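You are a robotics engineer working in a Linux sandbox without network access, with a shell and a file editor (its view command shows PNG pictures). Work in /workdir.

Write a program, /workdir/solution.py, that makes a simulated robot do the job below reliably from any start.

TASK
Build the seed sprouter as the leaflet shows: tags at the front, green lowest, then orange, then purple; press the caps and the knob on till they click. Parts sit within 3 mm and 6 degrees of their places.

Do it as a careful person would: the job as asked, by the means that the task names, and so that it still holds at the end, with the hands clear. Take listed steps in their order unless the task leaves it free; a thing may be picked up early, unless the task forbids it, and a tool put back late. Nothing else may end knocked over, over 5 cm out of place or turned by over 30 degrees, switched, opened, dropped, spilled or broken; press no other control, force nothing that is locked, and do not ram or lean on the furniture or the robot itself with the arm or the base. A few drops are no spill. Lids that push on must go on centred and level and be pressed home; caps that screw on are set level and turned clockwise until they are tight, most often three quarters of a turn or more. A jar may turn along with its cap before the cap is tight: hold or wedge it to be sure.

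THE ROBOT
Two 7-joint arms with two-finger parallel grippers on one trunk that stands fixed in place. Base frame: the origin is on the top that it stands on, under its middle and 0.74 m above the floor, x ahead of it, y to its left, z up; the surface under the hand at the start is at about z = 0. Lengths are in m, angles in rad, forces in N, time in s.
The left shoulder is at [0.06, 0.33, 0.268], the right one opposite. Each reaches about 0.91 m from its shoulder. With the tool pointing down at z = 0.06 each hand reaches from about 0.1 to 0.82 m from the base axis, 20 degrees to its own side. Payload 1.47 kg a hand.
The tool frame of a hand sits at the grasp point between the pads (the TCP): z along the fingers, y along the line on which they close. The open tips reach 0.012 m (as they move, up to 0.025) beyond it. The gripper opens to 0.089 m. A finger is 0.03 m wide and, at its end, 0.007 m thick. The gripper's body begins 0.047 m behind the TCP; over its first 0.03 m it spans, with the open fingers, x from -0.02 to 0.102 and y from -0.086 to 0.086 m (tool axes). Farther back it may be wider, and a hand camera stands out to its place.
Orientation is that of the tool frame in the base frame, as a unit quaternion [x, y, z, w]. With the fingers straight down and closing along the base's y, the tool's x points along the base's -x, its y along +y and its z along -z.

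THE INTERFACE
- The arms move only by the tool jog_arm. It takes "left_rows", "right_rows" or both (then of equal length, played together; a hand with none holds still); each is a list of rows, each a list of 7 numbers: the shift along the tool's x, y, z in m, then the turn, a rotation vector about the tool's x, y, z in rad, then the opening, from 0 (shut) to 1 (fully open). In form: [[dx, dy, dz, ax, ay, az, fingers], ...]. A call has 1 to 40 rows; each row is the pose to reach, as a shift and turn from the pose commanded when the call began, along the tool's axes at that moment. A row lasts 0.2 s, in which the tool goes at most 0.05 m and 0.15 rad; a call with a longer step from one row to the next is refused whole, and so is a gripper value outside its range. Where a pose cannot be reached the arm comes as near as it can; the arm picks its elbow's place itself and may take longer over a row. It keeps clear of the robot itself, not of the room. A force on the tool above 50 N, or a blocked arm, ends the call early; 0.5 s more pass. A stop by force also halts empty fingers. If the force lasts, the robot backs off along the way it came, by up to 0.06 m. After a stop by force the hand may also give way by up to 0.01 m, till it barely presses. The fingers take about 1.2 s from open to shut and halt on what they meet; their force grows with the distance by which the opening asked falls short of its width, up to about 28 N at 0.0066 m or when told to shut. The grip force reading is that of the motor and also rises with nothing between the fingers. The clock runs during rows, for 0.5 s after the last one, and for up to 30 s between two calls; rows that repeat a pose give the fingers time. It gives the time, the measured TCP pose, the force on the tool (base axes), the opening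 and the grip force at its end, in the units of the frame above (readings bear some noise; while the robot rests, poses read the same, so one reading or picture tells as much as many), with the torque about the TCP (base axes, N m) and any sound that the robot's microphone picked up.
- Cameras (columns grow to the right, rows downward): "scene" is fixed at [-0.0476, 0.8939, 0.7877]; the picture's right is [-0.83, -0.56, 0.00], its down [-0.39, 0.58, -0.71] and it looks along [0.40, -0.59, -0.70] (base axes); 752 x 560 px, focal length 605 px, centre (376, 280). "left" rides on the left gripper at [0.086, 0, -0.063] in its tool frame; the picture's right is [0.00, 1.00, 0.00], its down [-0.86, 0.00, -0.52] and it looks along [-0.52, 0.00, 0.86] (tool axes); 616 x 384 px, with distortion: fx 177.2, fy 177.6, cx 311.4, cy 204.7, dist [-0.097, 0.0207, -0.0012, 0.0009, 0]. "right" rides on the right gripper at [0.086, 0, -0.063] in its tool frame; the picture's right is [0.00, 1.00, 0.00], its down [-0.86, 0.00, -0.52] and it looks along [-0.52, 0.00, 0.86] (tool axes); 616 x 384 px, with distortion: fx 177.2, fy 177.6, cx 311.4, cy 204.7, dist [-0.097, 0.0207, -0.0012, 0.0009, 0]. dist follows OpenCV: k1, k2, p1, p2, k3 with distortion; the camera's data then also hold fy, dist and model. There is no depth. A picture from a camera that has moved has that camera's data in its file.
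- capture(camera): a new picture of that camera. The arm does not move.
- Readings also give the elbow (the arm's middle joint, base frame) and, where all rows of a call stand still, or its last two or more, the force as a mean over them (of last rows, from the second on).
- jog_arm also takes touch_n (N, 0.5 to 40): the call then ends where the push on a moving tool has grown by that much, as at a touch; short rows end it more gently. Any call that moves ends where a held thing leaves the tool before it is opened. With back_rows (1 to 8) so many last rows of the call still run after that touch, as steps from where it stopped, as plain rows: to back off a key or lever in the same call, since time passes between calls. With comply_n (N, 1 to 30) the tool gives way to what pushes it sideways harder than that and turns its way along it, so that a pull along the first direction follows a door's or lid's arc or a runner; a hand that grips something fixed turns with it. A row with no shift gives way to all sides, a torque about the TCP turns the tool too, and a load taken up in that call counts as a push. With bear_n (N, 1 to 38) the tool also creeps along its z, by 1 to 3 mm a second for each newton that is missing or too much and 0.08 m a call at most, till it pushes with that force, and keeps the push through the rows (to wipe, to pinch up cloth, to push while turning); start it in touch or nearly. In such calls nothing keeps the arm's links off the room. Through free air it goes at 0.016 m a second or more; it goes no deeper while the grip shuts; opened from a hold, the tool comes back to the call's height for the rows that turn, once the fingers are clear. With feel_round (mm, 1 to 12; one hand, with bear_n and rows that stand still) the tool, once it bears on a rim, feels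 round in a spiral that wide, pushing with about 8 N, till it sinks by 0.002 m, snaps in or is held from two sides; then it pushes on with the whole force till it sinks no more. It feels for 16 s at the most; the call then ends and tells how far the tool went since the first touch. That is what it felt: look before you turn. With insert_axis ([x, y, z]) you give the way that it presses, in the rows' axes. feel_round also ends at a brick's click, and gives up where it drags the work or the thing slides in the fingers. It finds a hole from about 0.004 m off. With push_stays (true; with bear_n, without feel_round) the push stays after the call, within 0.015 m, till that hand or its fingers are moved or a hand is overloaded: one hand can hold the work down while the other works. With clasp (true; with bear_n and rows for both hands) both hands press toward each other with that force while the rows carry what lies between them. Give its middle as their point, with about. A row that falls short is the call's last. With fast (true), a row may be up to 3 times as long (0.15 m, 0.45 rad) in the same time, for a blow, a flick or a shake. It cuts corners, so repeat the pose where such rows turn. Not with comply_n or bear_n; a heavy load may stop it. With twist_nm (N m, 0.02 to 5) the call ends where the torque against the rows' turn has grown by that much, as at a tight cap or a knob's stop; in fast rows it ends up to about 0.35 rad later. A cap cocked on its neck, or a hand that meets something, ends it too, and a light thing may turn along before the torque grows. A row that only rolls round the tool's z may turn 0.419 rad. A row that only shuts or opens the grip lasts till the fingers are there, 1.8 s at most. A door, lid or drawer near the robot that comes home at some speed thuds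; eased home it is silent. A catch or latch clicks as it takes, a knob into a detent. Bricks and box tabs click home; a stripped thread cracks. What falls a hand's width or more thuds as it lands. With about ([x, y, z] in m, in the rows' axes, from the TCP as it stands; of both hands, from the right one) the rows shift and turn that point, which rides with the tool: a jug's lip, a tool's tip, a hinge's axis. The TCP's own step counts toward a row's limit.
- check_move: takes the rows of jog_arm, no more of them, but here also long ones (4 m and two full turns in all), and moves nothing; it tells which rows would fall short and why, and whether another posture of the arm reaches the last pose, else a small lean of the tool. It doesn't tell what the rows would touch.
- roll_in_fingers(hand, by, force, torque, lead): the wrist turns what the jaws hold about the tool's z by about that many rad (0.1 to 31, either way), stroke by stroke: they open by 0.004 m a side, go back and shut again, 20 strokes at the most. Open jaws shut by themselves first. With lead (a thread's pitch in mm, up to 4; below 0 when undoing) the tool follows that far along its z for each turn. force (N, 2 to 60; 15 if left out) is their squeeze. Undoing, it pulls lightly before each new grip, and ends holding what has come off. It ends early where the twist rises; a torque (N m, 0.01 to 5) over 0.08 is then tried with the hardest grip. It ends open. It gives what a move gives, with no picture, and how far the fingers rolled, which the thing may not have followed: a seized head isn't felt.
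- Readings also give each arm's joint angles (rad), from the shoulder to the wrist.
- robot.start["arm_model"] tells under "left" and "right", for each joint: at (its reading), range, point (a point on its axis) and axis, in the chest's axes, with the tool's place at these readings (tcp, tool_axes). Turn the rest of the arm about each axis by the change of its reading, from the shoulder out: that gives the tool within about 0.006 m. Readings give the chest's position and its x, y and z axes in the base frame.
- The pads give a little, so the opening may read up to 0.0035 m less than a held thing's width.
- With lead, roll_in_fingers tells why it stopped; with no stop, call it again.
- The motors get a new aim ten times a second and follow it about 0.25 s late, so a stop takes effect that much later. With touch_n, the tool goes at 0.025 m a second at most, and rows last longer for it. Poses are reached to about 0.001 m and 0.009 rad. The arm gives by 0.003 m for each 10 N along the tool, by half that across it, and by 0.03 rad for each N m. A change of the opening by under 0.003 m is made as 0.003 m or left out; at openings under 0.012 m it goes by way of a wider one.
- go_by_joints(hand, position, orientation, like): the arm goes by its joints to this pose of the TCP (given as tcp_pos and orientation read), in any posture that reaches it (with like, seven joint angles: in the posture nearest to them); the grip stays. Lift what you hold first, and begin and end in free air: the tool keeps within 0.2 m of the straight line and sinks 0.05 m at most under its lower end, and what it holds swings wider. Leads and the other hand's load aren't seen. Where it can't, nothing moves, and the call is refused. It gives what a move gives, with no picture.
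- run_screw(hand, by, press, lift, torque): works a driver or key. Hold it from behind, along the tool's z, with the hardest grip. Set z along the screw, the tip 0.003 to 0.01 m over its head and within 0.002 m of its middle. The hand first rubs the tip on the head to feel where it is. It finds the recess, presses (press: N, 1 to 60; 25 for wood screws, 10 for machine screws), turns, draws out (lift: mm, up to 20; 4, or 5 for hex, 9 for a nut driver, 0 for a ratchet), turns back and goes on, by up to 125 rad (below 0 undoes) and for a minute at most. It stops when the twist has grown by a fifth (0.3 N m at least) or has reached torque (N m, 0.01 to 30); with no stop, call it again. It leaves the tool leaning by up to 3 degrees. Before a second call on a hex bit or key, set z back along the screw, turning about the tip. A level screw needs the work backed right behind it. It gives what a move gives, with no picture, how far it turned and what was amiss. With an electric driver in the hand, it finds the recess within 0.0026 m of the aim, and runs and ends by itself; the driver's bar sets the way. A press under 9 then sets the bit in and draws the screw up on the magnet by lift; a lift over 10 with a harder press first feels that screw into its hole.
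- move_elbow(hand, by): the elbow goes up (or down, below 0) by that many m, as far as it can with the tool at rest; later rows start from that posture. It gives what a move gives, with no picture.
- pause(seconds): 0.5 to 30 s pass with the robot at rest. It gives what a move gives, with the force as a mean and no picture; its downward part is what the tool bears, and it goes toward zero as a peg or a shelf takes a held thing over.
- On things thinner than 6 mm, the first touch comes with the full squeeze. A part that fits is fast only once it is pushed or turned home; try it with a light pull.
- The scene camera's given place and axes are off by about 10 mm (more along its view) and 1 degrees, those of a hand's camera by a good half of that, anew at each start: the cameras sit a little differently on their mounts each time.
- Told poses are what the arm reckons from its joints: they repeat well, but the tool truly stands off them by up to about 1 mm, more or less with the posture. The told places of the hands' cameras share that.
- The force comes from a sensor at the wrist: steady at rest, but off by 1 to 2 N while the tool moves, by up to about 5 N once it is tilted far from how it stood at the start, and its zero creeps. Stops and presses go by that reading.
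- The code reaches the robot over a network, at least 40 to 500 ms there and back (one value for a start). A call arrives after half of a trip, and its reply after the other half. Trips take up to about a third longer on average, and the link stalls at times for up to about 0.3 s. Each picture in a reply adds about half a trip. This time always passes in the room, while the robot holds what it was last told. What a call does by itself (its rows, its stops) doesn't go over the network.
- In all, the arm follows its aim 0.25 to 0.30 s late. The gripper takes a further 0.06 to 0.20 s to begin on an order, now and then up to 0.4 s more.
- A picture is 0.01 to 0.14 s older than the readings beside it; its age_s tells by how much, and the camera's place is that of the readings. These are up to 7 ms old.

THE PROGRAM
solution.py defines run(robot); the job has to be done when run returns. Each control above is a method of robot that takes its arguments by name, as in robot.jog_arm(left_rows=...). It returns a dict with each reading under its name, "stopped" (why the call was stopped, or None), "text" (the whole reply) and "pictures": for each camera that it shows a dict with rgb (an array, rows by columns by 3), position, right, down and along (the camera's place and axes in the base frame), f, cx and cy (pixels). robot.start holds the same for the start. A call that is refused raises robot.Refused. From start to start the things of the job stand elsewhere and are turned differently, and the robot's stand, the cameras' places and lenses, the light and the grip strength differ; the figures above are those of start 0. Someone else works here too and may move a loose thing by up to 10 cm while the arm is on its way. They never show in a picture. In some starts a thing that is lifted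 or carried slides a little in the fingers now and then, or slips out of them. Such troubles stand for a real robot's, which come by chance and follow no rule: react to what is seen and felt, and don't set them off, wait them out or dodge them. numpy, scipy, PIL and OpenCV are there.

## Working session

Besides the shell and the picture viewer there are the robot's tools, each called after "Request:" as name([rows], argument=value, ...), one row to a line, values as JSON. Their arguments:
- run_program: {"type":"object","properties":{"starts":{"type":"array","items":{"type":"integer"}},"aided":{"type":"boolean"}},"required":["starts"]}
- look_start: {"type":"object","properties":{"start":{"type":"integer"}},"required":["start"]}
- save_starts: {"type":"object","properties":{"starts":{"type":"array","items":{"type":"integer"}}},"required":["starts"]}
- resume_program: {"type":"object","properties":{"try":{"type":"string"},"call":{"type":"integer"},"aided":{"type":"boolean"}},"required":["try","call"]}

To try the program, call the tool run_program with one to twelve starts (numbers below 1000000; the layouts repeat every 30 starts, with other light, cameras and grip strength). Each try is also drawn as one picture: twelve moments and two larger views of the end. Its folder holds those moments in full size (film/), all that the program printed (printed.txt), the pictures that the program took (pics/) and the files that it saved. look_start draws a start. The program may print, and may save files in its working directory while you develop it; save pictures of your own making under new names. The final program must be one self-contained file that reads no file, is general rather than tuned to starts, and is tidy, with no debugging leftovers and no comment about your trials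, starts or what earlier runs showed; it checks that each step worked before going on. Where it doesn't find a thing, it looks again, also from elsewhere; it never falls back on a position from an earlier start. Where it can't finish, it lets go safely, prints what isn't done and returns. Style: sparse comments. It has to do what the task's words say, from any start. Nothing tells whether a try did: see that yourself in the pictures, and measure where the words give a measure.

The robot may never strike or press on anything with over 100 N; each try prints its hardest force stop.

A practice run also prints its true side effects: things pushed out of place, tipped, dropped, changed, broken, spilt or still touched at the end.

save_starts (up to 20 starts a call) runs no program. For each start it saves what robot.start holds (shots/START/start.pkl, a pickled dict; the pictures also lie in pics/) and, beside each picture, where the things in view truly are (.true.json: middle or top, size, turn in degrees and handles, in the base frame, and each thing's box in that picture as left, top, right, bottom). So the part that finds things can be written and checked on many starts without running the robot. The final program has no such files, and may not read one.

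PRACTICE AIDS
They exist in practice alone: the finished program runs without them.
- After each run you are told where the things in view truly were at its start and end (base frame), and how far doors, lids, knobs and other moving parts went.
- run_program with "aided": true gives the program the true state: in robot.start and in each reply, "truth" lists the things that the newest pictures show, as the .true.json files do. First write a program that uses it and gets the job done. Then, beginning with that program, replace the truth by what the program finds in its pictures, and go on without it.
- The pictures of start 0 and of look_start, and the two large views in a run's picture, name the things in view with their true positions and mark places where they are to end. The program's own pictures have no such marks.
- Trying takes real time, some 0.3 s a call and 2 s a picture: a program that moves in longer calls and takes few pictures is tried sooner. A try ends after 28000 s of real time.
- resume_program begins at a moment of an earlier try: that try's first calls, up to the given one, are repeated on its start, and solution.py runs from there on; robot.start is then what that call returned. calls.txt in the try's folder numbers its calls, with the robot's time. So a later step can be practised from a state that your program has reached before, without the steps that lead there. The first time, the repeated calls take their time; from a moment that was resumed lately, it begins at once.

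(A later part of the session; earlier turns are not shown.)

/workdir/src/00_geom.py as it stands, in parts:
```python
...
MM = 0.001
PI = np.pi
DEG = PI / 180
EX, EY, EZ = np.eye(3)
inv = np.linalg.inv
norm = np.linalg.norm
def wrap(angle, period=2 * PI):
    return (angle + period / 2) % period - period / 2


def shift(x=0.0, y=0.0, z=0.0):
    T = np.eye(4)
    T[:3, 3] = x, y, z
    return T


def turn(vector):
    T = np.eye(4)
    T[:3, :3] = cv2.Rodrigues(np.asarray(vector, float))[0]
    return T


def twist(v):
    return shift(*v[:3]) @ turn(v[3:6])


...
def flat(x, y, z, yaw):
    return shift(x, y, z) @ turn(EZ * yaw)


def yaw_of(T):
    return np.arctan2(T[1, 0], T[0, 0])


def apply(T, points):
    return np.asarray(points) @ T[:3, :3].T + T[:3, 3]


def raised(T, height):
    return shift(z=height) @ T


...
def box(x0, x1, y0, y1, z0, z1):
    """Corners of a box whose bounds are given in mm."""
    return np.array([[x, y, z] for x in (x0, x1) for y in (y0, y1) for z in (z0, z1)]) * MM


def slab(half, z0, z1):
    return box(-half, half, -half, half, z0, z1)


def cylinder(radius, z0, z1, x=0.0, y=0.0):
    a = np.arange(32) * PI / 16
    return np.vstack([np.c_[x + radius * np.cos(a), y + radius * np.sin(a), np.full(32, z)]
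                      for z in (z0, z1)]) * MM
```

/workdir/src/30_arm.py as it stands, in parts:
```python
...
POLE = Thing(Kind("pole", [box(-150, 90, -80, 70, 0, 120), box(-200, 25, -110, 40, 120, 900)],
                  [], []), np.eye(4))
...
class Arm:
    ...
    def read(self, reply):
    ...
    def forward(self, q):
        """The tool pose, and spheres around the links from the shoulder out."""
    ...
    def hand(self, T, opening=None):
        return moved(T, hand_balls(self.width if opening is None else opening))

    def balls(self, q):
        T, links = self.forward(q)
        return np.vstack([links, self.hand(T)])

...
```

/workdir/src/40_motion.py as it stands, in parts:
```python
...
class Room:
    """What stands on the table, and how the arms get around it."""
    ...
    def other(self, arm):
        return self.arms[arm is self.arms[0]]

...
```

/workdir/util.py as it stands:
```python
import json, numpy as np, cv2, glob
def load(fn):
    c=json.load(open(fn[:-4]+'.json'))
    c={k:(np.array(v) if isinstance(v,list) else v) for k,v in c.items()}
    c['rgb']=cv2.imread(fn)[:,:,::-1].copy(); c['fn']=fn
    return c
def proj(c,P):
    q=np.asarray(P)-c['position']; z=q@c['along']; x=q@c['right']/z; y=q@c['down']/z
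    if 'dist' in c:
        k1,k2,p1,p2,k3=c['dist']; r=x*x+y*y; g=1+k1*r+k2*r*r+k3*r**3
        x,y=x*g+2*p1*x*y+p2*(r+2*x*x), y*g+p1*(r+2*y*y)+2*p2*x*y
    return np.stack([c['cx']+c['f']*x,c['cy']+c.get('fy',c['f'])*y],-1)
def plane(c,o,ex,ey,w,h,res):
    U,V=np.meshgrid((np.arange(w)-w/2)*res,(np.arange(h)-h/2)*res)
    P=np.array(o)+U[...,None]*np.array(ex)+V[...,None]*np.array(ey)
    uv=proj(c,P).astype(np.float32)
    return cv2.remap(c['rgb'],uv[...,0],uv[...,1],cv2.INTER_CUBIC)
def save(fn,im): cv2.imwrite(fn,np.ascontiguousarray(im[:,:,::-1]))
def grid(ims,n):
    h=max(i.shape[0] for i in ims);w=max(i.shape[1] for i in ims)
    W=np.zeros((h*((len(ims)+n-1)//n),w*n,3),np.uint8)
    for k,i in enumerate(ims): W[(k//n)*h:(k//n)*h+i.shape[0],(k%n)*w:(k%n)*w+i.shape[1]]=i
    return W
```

View /workdir/v/a.png

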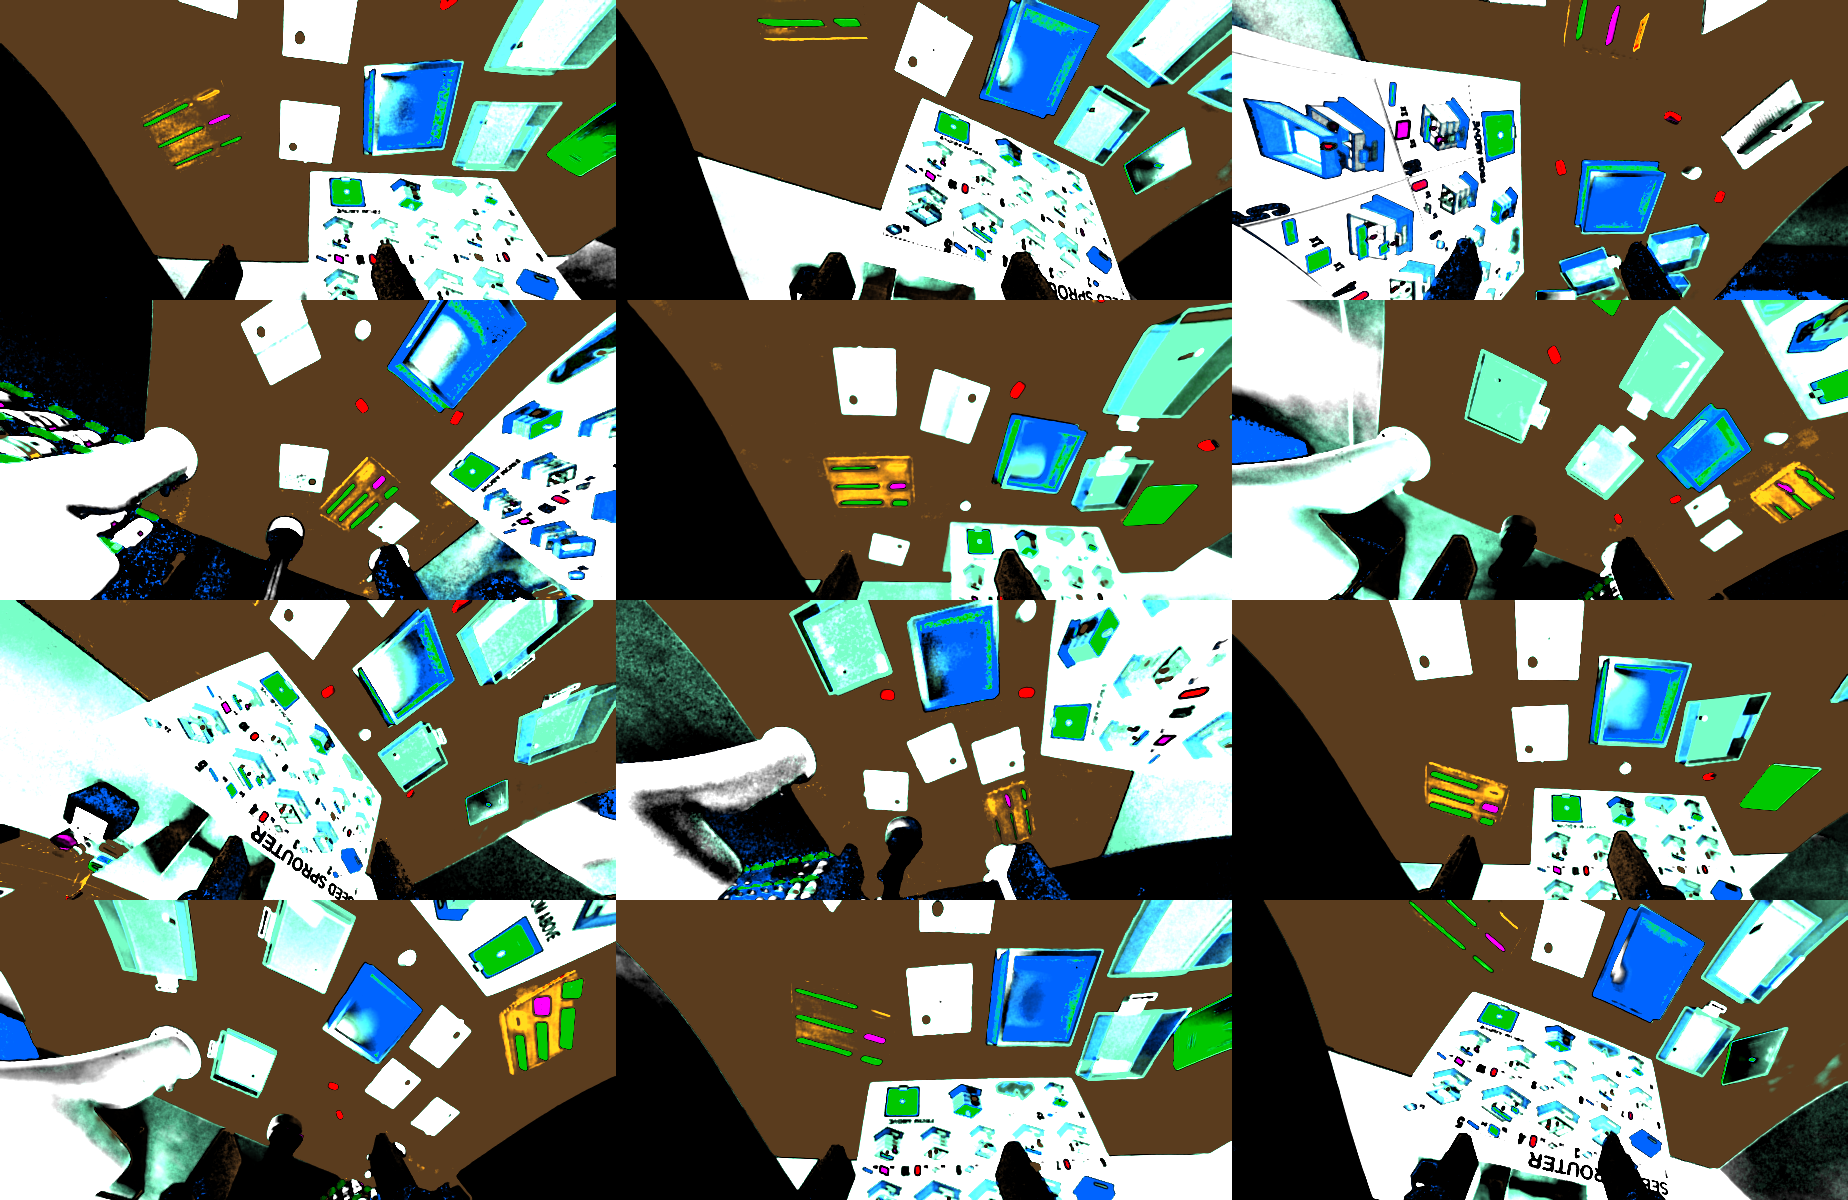

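```bash
cd /workdir && cat > src/10_models.py <<'E'


# Colour changes met when crossing an edge from outside to inside.
PALE = np.array([-0.3, 0.3, 1.0])
GREEN = np.array([-1.0, 1.0, 0.0])
RED = np.array([0.5, -1.0, 0.0])
PURPLE = np.array([0.0, -1.0, 1.0])
ORANGE = np.array([0.8, 0.0, -1.2])
DARK = np.full(3, -1 / 3)


def dots(xs, ys, zs):
    return np.array([[x, y, z] for x in xs for y in ys for z in zs]) * MM


def quartered(points):
    return [apply(turn(EZ * k * PI / 2), points) for k in range(4)]


def squares(halves, z):
    return np.vstack([side for h in halves
                      for side in quartered(dots(np.linspace(-h, h, h // 3 + 2)[1:], [h], [z]))])


def circles(radii, z, x=0.0, y=0.0):
    return np.vstack([cylinder(r, z, z, x, y)[:32:2] for r in radii])


class Kind:
    """Shape of a part; the origin is under its middle and its front faces -y.

    bodies are convex pieces seen by their silhouette and marks flat figures on upward faces.
    paint tells which colour is seen where, front does so for what shows which way it faces.
    folds is the symmetry about z.
    """

    def __init__(self, name, solids, bodies=(), paint=(), marks=(), front=None, folds=1):
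        self.name, self.bodies, self.marks = name, list(bodies), list(marks)
        self.paint, self.front, self.folds = list(paint), front, folds
        self.middles = np.array([s.mean(0) for s in solids])
        self.halves = np.array([np.ptp(s, axis=0) / 2 for s in solids])
        self.corners = np.vstack(solids)
        self.height = self.corners[:, 2].max()
        self.radius = norm(self.corners[:, :2], axis=1).max()
        self.points = np.vstack([
            dots(*[np.linspace(a, b, int((b - a) / 20) + 2) for a, b in zip(s[0] / MM, s[-1] / MM)])
            for s in solids])


def plate_kind(name, half, height, colour, contrast):
    plate = box(-half, half, -1.5, 1.5, 0, height)
    paint = [(colour, dots(range(2 - half, half - 1, 3), [0], [height - 3]))]
    return Kind(name, [plate], [(plate, contrast)], paint, folds=2)


def round_kind(name, radius, height, colour, contrast):
    body = np.vstack([cylinder(radius, 1, height - 1), cylinder(radius - 1, 0, height)])
    paint = [(colour, circles([radius / 3, radius * 2 / 3], height / 2))]
    return Kind(name, [slab(radius, 0, height)], [(body, contrast)], paint, folds=24)


BASIN = Kind("basin", [slab(72, 0, 10), slab(64, 10, 46)],
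             [(slab(64, 10, 46), GREEN), (slab(71.7, 1, 9.5), GREEN)],
             [("teal", squares([48, 55, 62], 28)), ("wood", squares([75, 81, 87], 28))],
             front=("pale", dots(range(-30, 31, 6), [-64], [20, 32])))
HOLDER = box(-20.5, 20.5, -83, -73.2, 8, 21)
TRAY = Kind("tray",
            [slab(58, 0, 6), box(-58, -55, -58, 58, 6, 42), box(55, 58, -58, 58, 6, 42),
             box(-58, 58, -58, -55, 6, 42), box(-58, 58, 55, 58, 6, 42), HOLDER,
             box(22, 30, 22, 30, 6, 21)],
            [(slab(58, 6, 42), PALE), (HOLDER, PALE)],
            [("pale", squares([20, 40, 50, 55], 24)), ("wood", squares([65, 71, 77], 24))],
            marks=[(box(-17.4, 17.4, -79.8, -76.2, 21, 21), DARK)],
            front=("white", dots(range(-16, 17, 8), [-81, -75], [19])))
SIEVE = Kind("sieve", [slab(51, 0, 6), box(-1.5, 1.5, -49, 49, 6, 28)], [(slab(51, 4.5, 6), PALE)],
             [("white", squares([15, 35, 42, 48], 6)), ("wood", squares([55, 60, 65], 6))],
             marks=[(cylinder(8.5, 6, 6, 26, 26), DARK)],
             front=("wood", circles([2, 4], 4, 26, 26)))
LID = Kind("lid", [slab(58, 0, 10), slab(5, 10, 25)], [(slab(58, 6, 10), GREEN)],
           [("green", squares([15, 30, 48, 54], 9)), ("wood", squares([62, 67, 72], 9))],
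           marks=[(bar, DARK) for y in (37, 43)
                  for bar in quartered(box(-20, 20, y - 1, y + 1, 10.2, 10.2))], folds=4)
DIVIDER = plate_kind("divider", 49, 22, "green", GREEN)
TAGS = [plate_kind(colour + " tag", 17, 26, colour, contrast)
        for colour, contrast in (("green", GREEN), ("orange", ORANGE), ("purple", PURPLE))]
CAP = round_kind("cap", 7.3, 24, "red", RED)
KNOB = round_kind("knob", 12, 22, "white", PALE)
SLOTS = (-40, 0, 40)
RACK = Kind("rack", [box(-113, 63.5, -55, 55, 0, 12.5)],
            paint=[("wood", dots(range(-110, 61, 10), [-60, -20, 20, 60], [19]))])
LEAN = turn(-EX * 30 * DEG)
LEAFLET = Kind("leaflet", [box(-212, 212, 15 * k, 175, 26 * k, 26 * k + 28) for k in range(10)],
               [(apply(LEAN, box(-210, 210, 0, 0, 3, 297)), PALE)],
               [("white", apply(LEAN, dots(range(-204, 205, 8), [0], [10, 60]))),
                ("wood", dots(range(-204, 205, 8), [-8, -16], [0])),
                ("wood", dots([-222, -232, 222, 232], range(0, 50, 8), [0]))])


class Thing:
    def __init__(self, kind, pose):
        self.kind, self.pose = kind, pose
        self.base = self

    @property
    def middle(self):
        return apply(self.pose, EZ * self.kind.height / 2)


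class Boxes:
    """The solids of some things, for distance and line-of-sight queries."""

    def __init__(self, things):
        frames = [inv(t.pose @ shift(*m)) for t in things for m in t.kind.middles]
        self.frames = np.array(frames).reshape(-1, 4, 4)
        self.halves = np.array([h for t in things for h in t.kind.halves]).reshape(-1, 1, 3)

    def local(self, points):
        return points @ self.frames[:, :3, :3].transpose(0, 2, 1) + self.frames[:, None, :3, 3]

    def distance(self, points):
        d = abs(self.local(points)) - self.halves
        return (norm(np.maximum(d, 0), axis=2) + np.minimum(d.max(2), 0)).min(0, initial=1.0)

    def hide(self, eye, points, grow):
        start = self.local(eye[None])
        way = self.local(points) - start + 1e-12
        halves = np.maximum(self.halves + grow, 1e-5)
        a, b = (-halves - start) / way, (halves - start) / way
        enter, leave = np.minimum(a, b).max(2), np.maximum(a, b).min(2)
        return ((enter < leave) & (leave > 0) & (enter < 1)).any(0)
E
python3 - <<'E'
import json,glob,numpy as np
from collections import Counter
C=Counter()
for s in range(30):
    T={}
    for f in glob.glob(f'/workdir/shots/{s}/pics/*.true.json'):
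        for t in json.load(open(f))['things']: T[(t['name'],tuple(t['centre']))]=t
    d=[t for t in T.values() if 'divider' in t['name']]
    if len(d)<3: print(s,'few');continue
    c=np.mean([t['centre'] for t in d],0);y=np.radians(d[0]['yaw']);R=np.array([[np.cos(y),np.sin(y)],[-np.sin(y),np.cos(y)]])
    C[tuple(sorted((t['name'][:4],tuple((np.round(R@(t['centre']-c)[:2]*100)+0).tolist())) for t in T.values() if 'tag' in t['name']))]+=1
for k,v in C.items(): print(v,k)
E
```

```text
30 (('lent', (-9.0, -4.0)), ('mung', (-9.0, 4.0)), ('radi', (-9.0, 0.0)))
```

```bash
cd /workdir && cat > src/20_vision.py <<'E'


ON_TABLE = np.array([0.02, 0.02, 1e-6, 1e-6, 1e-6, 0.2])
MOUNT_ERROR = np.array([0.006, 0.006, 0.008, 0.012, 0.012, 0.012])


def ramp(x, zero, one):
    return np.clip((x - zero) / (one - zero), 0, 1)


def colour_maps(image):
    red, green, blue = np.log(image + 8).transpose(2, 0, 1)
    g, b, tint = green - red, blue - red, green - blue
    wood = ramp(g, -0.12, -0.22) * ramp(g, -0.75, -0.6) * ramp(tint, 0.1, 0.22)
    light = image.max(2) / np.median(np.append(image[..., 0][wood > 0.9], 170))
    plain = ramp(g, -0.22, -0.12) * ramp(g, 0.2, 0.1) * ramp(b, -0.55, -0.38)
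    maps = {"wood": wood,
            "pale": plain * ramp(light, 0.55, 0.8),
            "white": plain * ramp(light, 0.85, 1.1),
            "green": ramp(g, -0.15, 0.02) * ramp(tint, 0.3, 0.45),
            "teal": ramp(g, -0.02, 0.08) * ramp(tint, 0.6, 0.45) * ramp(light, 1.05, 0.85),
            "red": ramp(g, -0.7, -0.9) * ramp(b, -0.75, -1.0),
            "purple": ramp(g, -0.3, -0.45) * ramp(tint, 0.1, -0.15),
            "orange": ramp(g, -0.3, -0.4) * ramp(g, -0.95, -0.8) * ramp(tint, 0.4, 0.7)}
    return {name: np.float32(values) for name, values in maps.items()}


def sample(image, uv, method=cv2.INTER_LINEAR):
    return cv2.remap(image, np.float32(uv), None, method)


def lever(frame, points, gradient):
    """How a measure with this gradient changes when the points move by a twist in frame."""
    g = gradient @ frame[:3, :3]
    return np.c_[g, np.cross(apply(inv(frame), points), g)]


class Shot:
    """A hand camera's picture; free marks the pixels that the robot does not cover."""

    def __init__(self, picture, arm, links):
        self.arm = arm
        self.told = np.eye(4)
        self.told[:3] = np.transpose([picture[k] for k in ("right", "down", "along", "position")])
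        self.lens = np.array([[picture["f"], 0, picture["cx"] - 0.5],
                              [0, picture["fy"], picture["cy"] - 0.5], [0, 0, 1]])
        self.dist = np.array(picture["dist"])
        self.image = cv2.GaussianBlur(np.float32(picture["rgb"]), (0, 0), 0.6)
        self.colours = colour_maps(self.image)
        self.free = self.uncovered(arm.hand(arm.pose)[:-2], links)

    def uncovered(self, hand, links):
        rows, columns = self.image.shape[:2]
        uv = np.dstack(np.meshgrid(np.arange(0.5, columns, 2), np.arange(0.5, rows, 2)))
        rays = cv2.undistortPoints(uv.reshape(-1, 1, 2), self.lens, self.dist)[:, 0]
        rays = np.c_[rays, np.ones(len(rays))]
        rays /= norm(rays, axis=1, keepdims=True)

        def covered(balls, grow):
            centres = apply(inv(self.pose), balls[:, :3])
            limit = np.sqrt(np.maximum((centres ** 2).sum(1) - (balls[:, 3] + grow) ** 2, 0))
            hit = (rays @ centres.T > limit).any(1).reshape(uv.shape[:2])
            return cv2.resize(np.uint8(hit), (columns, rows), interpolation=cv2.INTER_NEAREST)

        fingers = cv2.dilate(covered(hand, 0.012) & (self.image.max(2) < 40), np.ones((5, 5)))
        free = np.float32((fingers | covered(hand, 0.002) | covered(links, -0.005)) == 0)
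        free[:3] = free[-45:] = free[:, :3] = free[:, -3:] = 0
        return free

    @property
    def pose(self):
        return self.told @ twist(self.arm.mount)

    @property
    def eye(self):
        return self.pose[:3, 3]

    def project(self, points):
        q = apply(inv(self.pose), points)
        x, y = (np.clip(q[..., k] / np.maximum(q[..., 2], 1e-6), -5, 5) for k in (0, 1))
        k1, k2, p1, p2, k3 = self.dist
        r = x * x + y * y
        scale = 1 + r * (k1 + r * (k2 + r * k3)) + 2 * (p1 * y + p2 * x)
        bent = np.stack([x * scale + p2 * r, y * scale + p1 * r], -1)
        return bent @ self.lens[:2, :2] + self.lens[:2, 2]

    def outline(self, corners):
        """Points along the silhouette of a convex body, and its direction at each."""
        q = apply(inv(self.pose), corners)
        if q[:, 2].min() < 0.01:
            return np.zeros((2, 0, 3))
        a = corners[cv2.convexHull(np.float32(q[:, :2] / q[:, 2:]), returnPoints=False)[:, 0]]
        b = np.roll(a, -1, axis=0)
        lengths = np.minimum(norm(self.project(b) - self.project(a), axis=1), 160) + 1e-9
        along = np.arange(1.5, lengths.sum(), 3)
        side = np.searchsorted(lengths.cumsum(), along)
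        rest = (lengths.cumsum()[side] - along) / lengths[side]
        return b[side] - (b - a)[side] * rest[:, None], (b - a)[side]

    def edges(self, thing, others, radius):
        """The thing's edge points in view: gradient and offset (px) to the picture's edges."""
        eye, own = self.eye, Boxes([thing] * (len(thing.kind.halves) > 1))
        close = radius <= 3 and norm(thing.middle - eye) < 0.25
        pieces = []
        for figures, depth in ((thing.kind.bodies, 2), (thing.kind.marks * int(close), 1)):
            for corners, contrast in figures:
                points, ways = self.outline(apply(thing.pose, corners))
                keep = ~own.hide(eye, eye + (points - eye) * depth, -0.6 * MM)
                pieces.append(np.c_[points, ways, np.tile(contrast, (len(points), 1))][keep])
        pieces = np.vstack(pieces + [np.zeros((0, 9))])
        if len(pieces):
            free = sample(self.free, self.project(pieces[None, :, :3]))[0] > 0.99
            pieces = pieces[free & ~others.hide(eye, pieces[:, :3], MM)]
        if not len(pieces):
            return None
        points, ways, contrast = np.hsplit(pieces, 3)
        uv = self.project(points)
        outward = (self.project(points + 1e-3 * ways) - uv)[:, ::-1] * [1, -1]
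        outward /= norm(outward, axis=1, keepdims=True) + 1e-12
        steps = np.arange(-radius - 1, radius + 1.01, 0.25)
        profile = sample(self.image, uv[:, None] + steps[:, None] * outward[:, None], cv2.INTER_CUBIC)
        rise = np.einsum("nsc,nc->ns", profile[:, :-4] - profile[:, 4:], contrast)
        before, at, after, steps = rise[:, :-2], rise[:, 1:-1], rise[:, 2:], steps[3:-3]
        merit = at * np.exp(-0.5 * (steps / radius) ** 2) * (at >= np.maximum(before, after)) * (at > 6)
        best = np.arange(len(points)), merit.argmax(1)
        bend = np.minimum(before - 2 * at + after, -1e-6)[best]
        offset = steps[best[1]] + 0.125 * (before - after)[best] / bend
        gradient = np.transpose([((self.project(points + 1e-5 * e) - uv) * outward).sum(1) / 1e-5
                                 for e in np.eye(3)])
        return points, gradient, np.where(merit[best] > 0, offset, 1e3)


def move_group(group, T):
    for thing in group:
        thing.pose = T @ thing.pose


def adjust(groups, shots, scene, radii, freedom=ON_TABLE, frame=None, arms=()):
    """Fit rigid groups of things, and the camera mounts of arms, to the edges in the shots.

    Returns the share of each group's visible outline that lies on an edge.
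    """
    sigma = np.concatenate([freedom] * len(groups) + [MOUNT_ERROR] * len(arms))
    total = np.concatenate([np.zeros(6 * len(groups))] + [arm.mount for arm in arms])
    for radius in radii:
        frames = [shift(*g[0].middle) if frame is None else frame for g in groups]
        rows = [np.zeros((0, len(sigma) + 2))]
        for k, thing in [(k, thing) for k, group in enumerate(groups) for thing in group]:
            others = Boxes([t for t in {*scene, *groups[k]} if t is not thing])
            for shot in shots:
                found = shot.edges(thing, others, radius)
                if found:
                    points, gradient, offset = found
                    block = np.zeros((len(points), len(sigma) // 6, 6))
                    block[:, k] = lever(frames[k], points, gradient)
                    if shot.arm in arms:
                        block[:, len(groups) + arms.index(shot.arm)] = -lever(shot.pose, points, gradient)
                    rows.append(np.c_[block.reshape(len(points), -1), offset, np.full(len(points), k)])
        rows = np.vstack(rows)
        J, offset, owner = rows[:, :-2], rows[:, -2], rows[:, -1]
        step = np.zeros(len(sigma))
        for scale in radius * np.array([0.8, 0.5, 0.35, 0.25, 0.25]):
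            weight = (offset < 100) / (1 + ((J @ step - offset) / scale) ** 2)
            step = np.linalg.solve(J.T * weight @ J + np.diag(sigma ** -2.0),
                                   J.T @ (weight * offset) - total / sigma ** 2)
        total += step
        for group, F, v in zip(groups, frames, step.reshape(-1, 6)):
            move_group(group, F @ twist(v) @ inv(F))
        for arm, v in zip(arms, step.reshape(-1, 6)[len(groups):]):
            arm.mount = arm.mount + v
    agrees = abs(J @ step - offset) < 1.0
    return [agrees[owner == k].sum() / ((owner == k).sum() + 2) for k in range(len(groups))]


def blend(shots, weights, colour, points, unseen):
    values = [sample(shot.colours[colour], shot.project(points)) for shot in shots]
    return (np.einsum("s...,s...", weights, values) + 1e-3 * unseen) / (np.sum(weights, 0) + 1e-3)


def steepness(shot, points):
    way = shot.eye - points
    return sample(shot.free, shot.project(points)) * (way[..., 2] / norm(way, axis=-1)) ** 6


def coverage(shots, boxes, colour, points, unseen=0.5):
    """How much of these points is seen in that colour."""
    weights = [steepness(s, points[None]) * ~boxes.hide(s.eye, points, -0.6 * MM) for s in shots]
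    return blend(shots, weights, colour, points[None], unseen).mean()


def paint_of(group):
    """Colours and where they are to be seen; small parts stand out against the table."""
    paint = [(colour, apply(t.pose, points)) for t in group for colour, points in t.kind.paint]
    if len(paint) == 1:
        reach = norm(group[0].kind.halves[0]) / MM
        paint.append(("wood", circles([reach + 3, reach + 7], 0) + group[0].middle))
    return [(colour, np.vstack([p for c, p in paint if c == colour])) for colour in dict(paint)]


class Chart:
    """Shots laid onto level planes around a point and blended, steep views counting most."""

    def __init__(self, shots, boxes, middle, reach, cell):
        self.shots, self.cell, self.layers = shots, cell, {}
        xs, ys = (np.arange(m - r, m + r, cell) for m, r in zip(middle, reach))
        self.grid = np.stack(np.meshgrid(xs, ys, [0.0], indexing="ij"), -1)[:, :, 0]
        coarse = self.grid[2::4, 2::4] + 0.01 * EZ
        self.open = [cv2.resize(np.float32(~boxes.hide(s.eye, coarse.reshape(-1, 3), 0))
                                .reshape(coarse.shape[:2]), (len(ys), len(xs))) for s in shots]

    def layer(self, colour, z):
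        if (colour, z) not in self.layers:
            points = self.grid + z * EZ
            weights = [steepness(s, points) * seen for s, seen in zip(self.shots, self.open)]
            self.layers[colour, z] = np.float32(blend(self.shots, weights, colour, points, 0.4))
        return self.layers[colour, z]

    def match(self, colour, points):
        n = int(abs(points[:, :2]).max() / self.cell) + 1
        cells, levels = np.int32(np.round(points[:, :2] / self.cell)) + n, points[:, 2].round(2)
        score = 0
        for level in np.unique(levels):
            kernel = np.zeros((2 * n + 1, 2 * n + 1), np.float32)
            np.add.at(kernel, tuple(cells[levels == level].T), 1 / len(points))
            layer = self.layer(colour, points[levels == level, 2].mean().round(3))
            score = score + cv2.filter2D(layer, -1, kernel, borderType=cv2.BORDER_CONSTANT)
        return score

    def peaks(self, group, count):
        """The level moves that bring a group onto the places which look most like it."""
        home, paint = shift(*-group[0].middle[:2]), paint_of(group)
        step, span = {CAP: (30, 180), KNOB: (1, 1), RACK: (4, 360),
                      LEAFLET: (4, 360)}.get(group[0].kind, (6, 90))
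        turns = [turn(EZ * yaw * DEG) @ home for yaw in range(0, span, step)]
        scores = np.array([np.prod([self.match(c, apply(T, p)) for c, p in paint], 0) for T in turns])
        best, found = scores.max(0), []
        for _ in range(count):
            i, j = np.unravel_index(best.argmax(), best.shape)
            if best[i, j] > 0.05:
                found.append(shift(*self.grid[i, j]) @ turns[scores[:, i, j].argmax()])
            best[norm(self.grid - self.grid[i, j], axis=2) < max(group[0].kind.radius, 0.018)] = 0
        return found
E
cat > fake.py <<'E'
from util import *
import pickle,time,sys
exec(''.join(open(f).read() for f in sorted(glob.glob('/workdir/src/*.py'))))
np.set_printoptions(precision=4,suppress=True,linewidth=170)
class Fake:
    class Refused(Exception): pass
    def __init__(s,n): s.start=pickle.load(open(f'/workdir/shots/{n%30}/start.pkl','rb'))
def truth(s):
    T={}
    for f in glob.glob(f'/workdir/shots/{s%30}/pics/*.true.json'):
        for t in json.load(open(f))['things']:
            t['pose']=flat(*t['centre'],t['yaw']*DEG)
            if 'tray' in t['name']: t['pose']=t['pose']@shift(y=.0125)
            T[(t['name'],tuple(t['centre']))]=t
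    return list(T.values())
def mkshots(W,S):
    out=[]
    for side,pic,st in S:
        for a,(q,p,w) in zip(W.arms,st): a.q,a.pose,a.width=q,p,w;a.aim=p
        a=W.arms[side=='right'];o=W.other(a)
        out.append(Shot(pic,a,np.vstack([a.forward(a.q)[1],o.balls(o.q),a.column,o.column])))
    return out
def draw(shot,things,z=1,r=2):
    im=cv2.resize((shot.image*(.6+.4*shot.free[...,None])).astype(np.uint8),None,fx=z,fy=z,interpolation=cv2.INTER_CUBIC)
    for t in things:
        e=shot.edges(t,Boxes([o for o in things if o is not t]),r)
        if e:
            for u,o in zip(shot.project(e[0]),e[2]): cv2.circle(im,tuple(int(round((b+.5)*z-.5)) for b in u),0 if z<2 else 1,(0,0,255) if abs(o)<1 else (255,0,255),-1)
    return im
E
cat > t.py <<'E'
from fake import *
for s in (0,29,15,19,4,9):
    W=Room(Fake(s));t0=time.time();shots=mkshots(W,pickle.load(open(glob.glob(f'runs/00[89]_start{s}/survey.pkl')[0],'rb')))
    TR=truth(s);print('---',s,time.time()-t0)
    ch=Chart(shots,Boxes([POLE]),(.52,0),(.6,.95),.005)
    for kind,n in((LEAFLET,3),(BASIN,2),(LID,2),(SIEVE,5),(TRAY,5)):
        o=[]
        for T in ch.peaks([Thing(kind,np.eye(4))],n):
            t=Thing(kind,T);p=np.prod([coverage(shots,Boxes([POLE]),c,P) for c,P in paint_of([t])])
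            b=min(TR,key=lambda x:norm(x['pose'][:2,3]-T[:2,3]))
            o.append('%s %.2f %dmm %d'%(b['name'][-5:],p,norm(b['pose'][:2,3]-T[:2,3])/MM,wrap(yaw_of(T)-yaw_of(b['pose']),PI/2)/DEG))
        print(kind.name,' | '.join(o),round(time.time()-t0,1))
E
python3 t.py
```

```text
--- 0 1.0909790992736816
leaflet basin 0.66 130mm -9 | r lid 0.63 355mm 22 | vider 0.58 305mm -19 3.6
basin basin 0.61 3mm 0 | sieve 0.37 224mm 13 4.2
lid r lid 0.81 5mm 0 | sieve 0.33 213mm 13 4.8
sieve sieve 0.88 2mm 0 | sieve 0.87 7mm 2 | sieve 0.85 1mm 0 |  tray 0.48 9mm 0 |  tray 0.43 7mm 3 5.4
tray  tray 0.74 3mm 0 |  tray 0.71 0mm -2 |  tray 0.72 2mm 0 | sieve 0.61 12mm 0 | sieve 0.61 17mm 2 6.0
--- 29 1.0719823837280273
leaflet n cap 0.65 119mm -19 | sieve 0.43 250mm 4 | r lid 0.47 305mm 0 3.5
basin basin 0.64 0mm 0 | vider 0.38 172mm 6 4.1
lid r lid 0.58 4mm -6 | vider 0.33 163mm 6 4.7
sieve sieve 0.84 3mm 1 | sieve 0.80 1mm -1 | sieve 0.69 0mm -2 |  tray 0.37 35mm 2 | sieve 0.38 296mm 7 5.3
tray sieve 0.63 6mm -1 | sieve 0.62 13mm 1 |  tray 0.60 0mm -3 | sieve 0.50 17mm 3 |  tray 0.50 12mm -43 5.9
--- 15 0.9903044700622559
leaflet basin 0.60 185mm 0 | sieve 0.59 151mm 20 | r lid 0.55 283mm -4 3.5
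basin basin 0.55 3mm 1 |  tray 0.31 268mm 3 4.1
lid r lid 0.75 6mm 3 |  tray 0.31 261mm 3 4.7
sieve sieve 0.82 6mm -2 | sieve 0.79 3mm 3 | sieve 0.74 5mm 0 |  tray 0.43 27mm 31 |  tray 0.42 23mm 39 5.3
tray  tray 0.75 4mm 2 |  tray 0.72 5mm -2 |  tray 0.69 4mm -5 | sieve 0.56 12mm 3 | sieve 0.56 4mm -2 5.9
--- 19 0.9372758865356445
leaflet n cap 0.56 97mm 8 | sieve 0.49 15mm -3 | vider 0.49 283mm -9 3.3
basin basin 0.49 5mm 1 | sieve 0.35 137mm -25 3.8
lid r lid 0.75 4mm -3 | sieve 0.33 142mm -25 4.4
sieve sieve 0.83 3mm 1 | sieve 0.73 7mm 4 | sieve 0.77 6mm 2 |  tray 0.40 17mm 0 |  tray 0.37 36mm -39 5.0
tray  tray 0.74 3mm 0 |  tray 0.71 3mm 2 |  tray 0.68 1mm -6 | sieve 0.57 11mm -4 | sieve 0.54 6mm -1 5.5
--- 4 0.971348762512207
leaflet basin 0.70 173mm 0 |  tray 0.56 243mm -21 | r lid 0.55 247mm 9 3.3
basin basin 0.48 3mm 0 | n cap 0.35 144mm 31 3.8
lid r lid 0.84 3mm 1 | n cap 0.33 131mm 31 4.4
sieve sieve 0.82 2mm 4 | sieve 0.82 2mm 4 | sieve 0.79 3mm -4 |  tray 0.43 12mm 0 |  tray 0.41 19mm -4 5.1
tray  tray 0.79 1mm 0 |  tray 0.70 2mm -4 |  tray 0.68 6mm 2 | sieve 0.55 10mm -2 | sieve 0.52 22mm -2 5.7
--- 9 0.9626114368438721
leaflet sieve 0.67 152mm -1 | r lid 0.59 354mm -34 |  tray 0.53 314mm -1 3.5
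basin basin 0.63 4mm -1 | sieve 0.35 214mm -37 4.1
lid r lid 0.84 5mm 0 | sieve 0.33 203mm -37 4.6
sieve sieve 0.82 2mm -4 | sieve 0.82 2mm -1 | sieve 0.83 3mm 2 |  tray 0.40 29mm -36 |  tray 0.37 33mm 0 5.2
tray  tray 0.75 4mm 2 |  tray 0.71 3mm 0 |  tray 0.60 13mm 0 | sieve 0.60 15mm -1 | sieve 0.58 9mm 2 5.9
```

```bash
cd /workdir && cat > t.py <<'E'
from fake import *
ims=[]
for s in (0,29,15,19,4,9):
    W=Room(Fake(s));t0=time.time();shots=mkshots(W,pickle.load(open(glob.glob(f'runs/00[89]_start{s}/survey.pkl')[0],'rb')))
    TR=truth(s);print('---',s)
    ch=Chart(shots,Boxes([POLE]),(.52,0),(.6,.95),.005)
    th=[Thing(kind,T) for kind,n in((BASIN,1),(LID,1),(SIEVE,3)) for T in ch.peaks([Thing(kind,np.eye(4))],n)]
    sup=adjust([[t] for t in th],shots,th+[POLE],(8,6,4,3,2,2),arms=W.arms)
    print(np.array(sup),W.arms[0].mount,W.arms[1].mount,round(time.time()-t0,1))
    ch=Chart(shots,Boxes([POLE]),(.52,0),(.6,.95),.005)
    ims.append((np.dstack([ch.layer('white',.01),ch.layer('pale',.024),ch.layer('wood',0.)*.5])*255).astype(np.uint8)[::-1,::-1])
    for kind,n in((LEAFLET,3),(BASIN,2),(LID,2),(SIEVE,4),(TRAY,6)):
        o=[]
        for T in ch.peaks([Thing(kind,np.eye(4))],n):
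            t=Thing(kind,T);su=adjust([[t]],shots,[POLE],(6,3,2))[0];T=t.pose;p=np.prod([coverage(shots,Boxes([POLE]),c,P) for c,P in paint_of([t])])
            b=min(TR,key=lambda x:norm(x['pose'][:2,3]-T[:2,3]))
            o.append('%s %.2f %.2f %.1fmm %d'%(b['name'][-5:],p,su,norm(b['pose'][:2,3]-T[:2,3])/MM,wrap(yaw_of(T)-yaw_of(b['pose']),PI/2)/DEG))
        print(kind.name,' | '.join(o),round(time.time()-t0,1))
save('v/a.png',grid(ims,3))
E
python3 t.py
```

```text
--- 0
[0.973  0.9825 0.9907 0.9843 0.9932] [-0.0005 -0.0011  0.01    0.01    0.0073  0.0008] [ 0.0023 -0.0003 -0.0051  0.0079  0.0069 -0.0061] 3.5
leaflet basin 0.74 0.00 128.2mm -9 | r lid 0.63 0.00 345.0mm 26 | vider 0.61 0.00 313.8mm -19 6.5
basin basin 0.65 0.97 0.4mm 0 | sieve 0.36 0.00 224.8mm 13 7.3
lid r lid 0.95 0.99 1.0mm 0 | sieve 0.33 0.00 213.0mm 13 7.9
sieve sieve 0.99 0.99 1.0mm 0 | sieve 0.98 0.98 1.2mm 0 | sieve 0.99 1.00 1.0mm 0 |  tray 0.37 0.39 7.6mm 0 8.6
tray  tray 0.76 0.79 0.9mm 0 |  tray 0.74 0.57 1.2mm 0 |  tray 0.73 0.62 0.9mm 0 | sieve 0.49 0.13 27.1mm 0 | sieve 0.52 0.13 18.2mm 0 | sieve 0.49 0.12 13.1mm 0 9.4
--- 29
[0.9209 0.9324 0.985  0.9891 0.9537] [ 0.006   0.0002  0.0054  0.0011 -0.0031 -0.0023] [-0.0062  0.0025  0.0029 -0.0019  0.0067  0.0016] 3.6
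leaflet n cap 0.66 0.00 112.5mm -16 | r lid 0.50 0.00 307.0mm 0 | sieve 0.42 0.00 239.2mm 4 6.6
basin basin 0.67 0.92 1.1mm 0 | vider 0.39 0.00 172.7mm 6 7.3
lid r lid 0.64 0.93 3.0mm 0 | vider 0.33 0.00 163.7mm 6 8.0
sieve sieve 0.94 0.99 1.0mm 0 | sieve 0.97 0.98 0.4mm 0 | sieve 0.80 0.95 0.7mm 0 |  tray 0.37 0.22 28.2mm 41 8.8
tray  tray 0.64 0.66 1.2mm 0 | sieve 0.61 0.09 12.9mm 0 | sieve 0.47 0.12 28.8mm 0 | sieve 0.48 0.14 22.3mm -1 |  tray 0.51 0.15 14.7mm -43 |  tray 0.48 0.33 15.5mm 0 9.7
--- 15
[0.9688 0.9886 0.9735 0.9946 0.9079] [ 0.0007  0.0042  0.0012 -0.0125 -0.0005  0.0029] [ 0.0003 -0.0027 -0.0013  0.01   -0.0013  0.0061] 3.4
leaflet r lid 0.72 0.00 290.7mm 0 | basin 0.74 0.00 184.6mm 4 | sieve 0.61 0.00 154.0mm 20 6.3
basin basin 0.61 0.97 0.9mm 0 |  tray 0.30 0.00 268.4mm 3 6.9
lid r lid 0.98 0.99 1.1mm 0 |  tray 0.30 0.00 261.4mm 3 7.6
sieve sieve 0.98 0.97 0.8mm 0 | sieve 0.98 0.99 1.1mm 0 | sieve 0.87 0.91 1.3mm 0 |  tray 0.45 0.22 25.2mm 41 8.3
tray  tray 0.82 0.73 1.0mm 0 |  tray 0.82 0.80 0.3mm 0 |  tray 0.75 0.83 0.4mm 0 | sieve 0.57 0.09 13.0mm 3 | sieve 0.50 0.16 27.8mm 0 | sieve 0.48 0.07 23.0mm 13 9.2
--- 19
[0.9551 0.9765 0.9565 0.9747 0.9426] [-0.0061  0.0025  0.0042  0.0074  0.0005  0.0006] [ 0.0021  0.0013 -0.0137 -0.0036 -0.0019 -0.0037] 3.9
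leaflet n cap 0.64 0.00 98.4mm 8 | sieve 0.49 0.00 22.0mm -3 | vider 0.50 0.00 287.2mm -9 6.9
basin basin 0.54 0.96 0.8mm 0 | sieve 0.35 0.00 137.6mm -25 7.7
lid r lid 0.84 0.98 0.1mm 0 | sieve 0.33 0.00 142.8mm -25 8.4
sieve sieve 0.98 0.96 0.8mm 0 | sieve 0.93 0.94 1.0mm 0 | sieve 0.80 0.97 1.6mm -1 |  tray 0.40 0.23 30.8mm 40 9.3
tray  tray 0.75 0.67 0.7mm 0 |  tray 0.73 0.60 2.1mm 0 |  tray 0.71 0.73 1.2mm 0 | sieve 0.53 0.09 3.5mm -12 | sieve 0.50 0.11 18.7mm 0 | sieve 0.48 0.10 11.7mm -2 10.2
--- 4
[0.9946 0.9891 0.9808 0.9691 0.9902] [ 0.0061  0.0072 -0.0091 -0.0039 -0.007  -0.0079] [-0.0012  0.005  -0.0088 -0.0031  0.0038  0.0147] 3.7
leaflet basin 0.74 0.00 179.2mm 0 | r lid 0.59 0.00 247.3mm 9 |  tray 0.57 0.00 253.4mm -21 6.9
basin basin 0.50 0.99 1.0mm 0 | n cap 0.37 0.00 144.9mm 31 7.6
lid r lid 0.97 0.99 0.5mm 0 | n cap 0.33 0.00 131.8mm 31 8.4
sieve sieve 0.99 0.98 0.6mm 0 | sieve 0.98 0.97 1.0mm 0 | sieve 0.97 0.99 0.6mm 0 |  tray 0.26 0.65 11.9mm 0 9.2
tray  tray 0.81 0.71 0.3mm 0 |  tray 0.70 0.63 0.5mm 0 |  tray 0.64 0.78 1.0mm 0 | sieve 0.56 0.15 9.9mm 0 | sieve 0.55 0.11 18.8mm 0 | sieve 0.51 0.04 6.8mm -23 10.2
--- 9
[0.94   0.9875 0.9821 0.9688 0.9746] [ 0.0037  0.0029 -0.0139 -0.0032  0.0008 -0.0105] [ 0.002   0.0008  0.0059 -0.0039 -0.0066  0.0036] 3.6
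leaflet sieve 0.79 0.00 152.9mm -1 | r lid 0.65 0.00 360.7mm -34 |  tray 0.53 0.00 319.7mm -1 7.1
basin basin 0.69 0.94 0.1mm 0 | sieve 0.36 0.00 214.8mm -37 7.9
lid r lid 0.90 0.98 1.0mm 0 | sieve 0.33 0.00 203.5mm -37 8.7
sieve sieve 0.97 0.97 0.5mm 0 | sieve 0.97 0.97 0.5mm 0 | sieve 0.98 0.97 0.3mm 0 |  tray 0.39 0.20 29.0mm -34 9.6
tray  tray 0.74 0.69 0.7mm 0 |  tray 0.74 0.63 0.4mm 0 | sieve 0.53 0.16 22.6mm 0 |  tray 0.60 0.54 0.1mm 0 | sieve 0.56 0.18 9.3mm 0 | sieve 0.57 0.14 9.2mm 0 10.7
```

View /workdir/v/a.png

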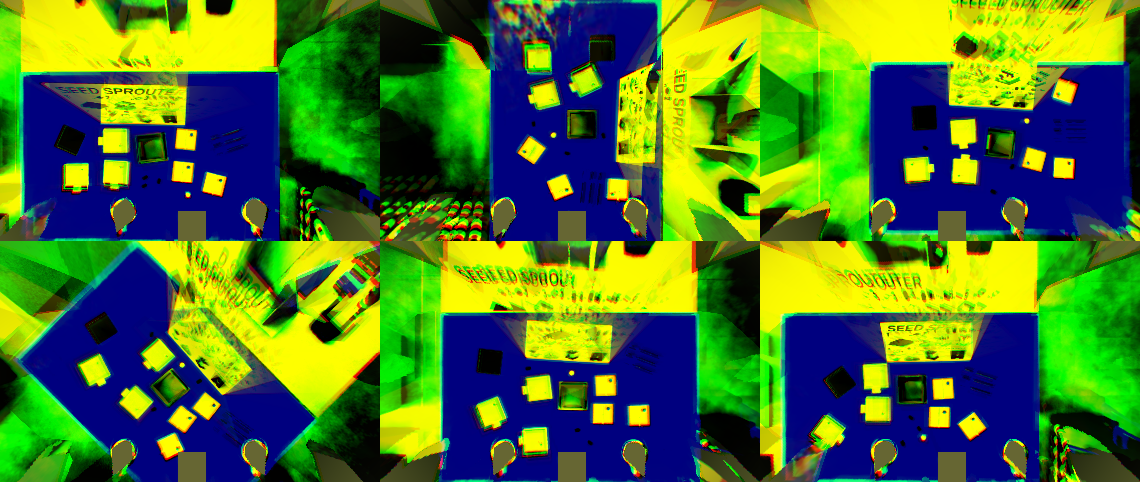

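```bash
cd /workdir && sed -i 's/eye, own = self.eye, Boxes(\[thing\] \* (len(thing.kind.halves) > 1))/eye, own = self.eye, Boxes([thing] * (len(thing.kind.bodies + thing.kind.marks) > 1))/' src/20_vision.py && cat > t.py <<'E'
from fake import *
ims=[]
for s in (0,29,9):
    W=Room(Fake(s));t0=time.time();shots=mkshots(W,pickle.load(open(glob.glob(f'runs/00[89]_start{s}/survey.pkl')[0],'rb')))
    TR=truth(s)
    ch=Chart(shots,Boxes([POLE]),(.52,0),(.6,.95),.005)
    th=[Thing(kind,T) for kind,n in((BASIN,1),(LID,1),(SIEVE,3)) for T in ch.peaks([Thing(kind,np.eye(4))],n)]
    sup=adjust([[t] for t in th],shots,th+[POLE],(8,6,4,3,2,2),arms=W.arms)
    tr=[Thing(TRAY,raised(t['pose'],-.021)) for t in TR if 'tray' in t['name']]
    n=0
    for t in tr:
        for sh in shots:
            e=sh.edges(t,Boxes([]),2)
            if e and len(e[0])>50 and n<12:
                u=sh.project(t.middle)*3;n+=1
                ims.append(cv2.getRectSubPix(draw(sh,[t],3),(300,300),tuple(u)))
save('v/a.png',grid(ims[::2],6))
E
python3 t.py
```

```text
(no output)
```

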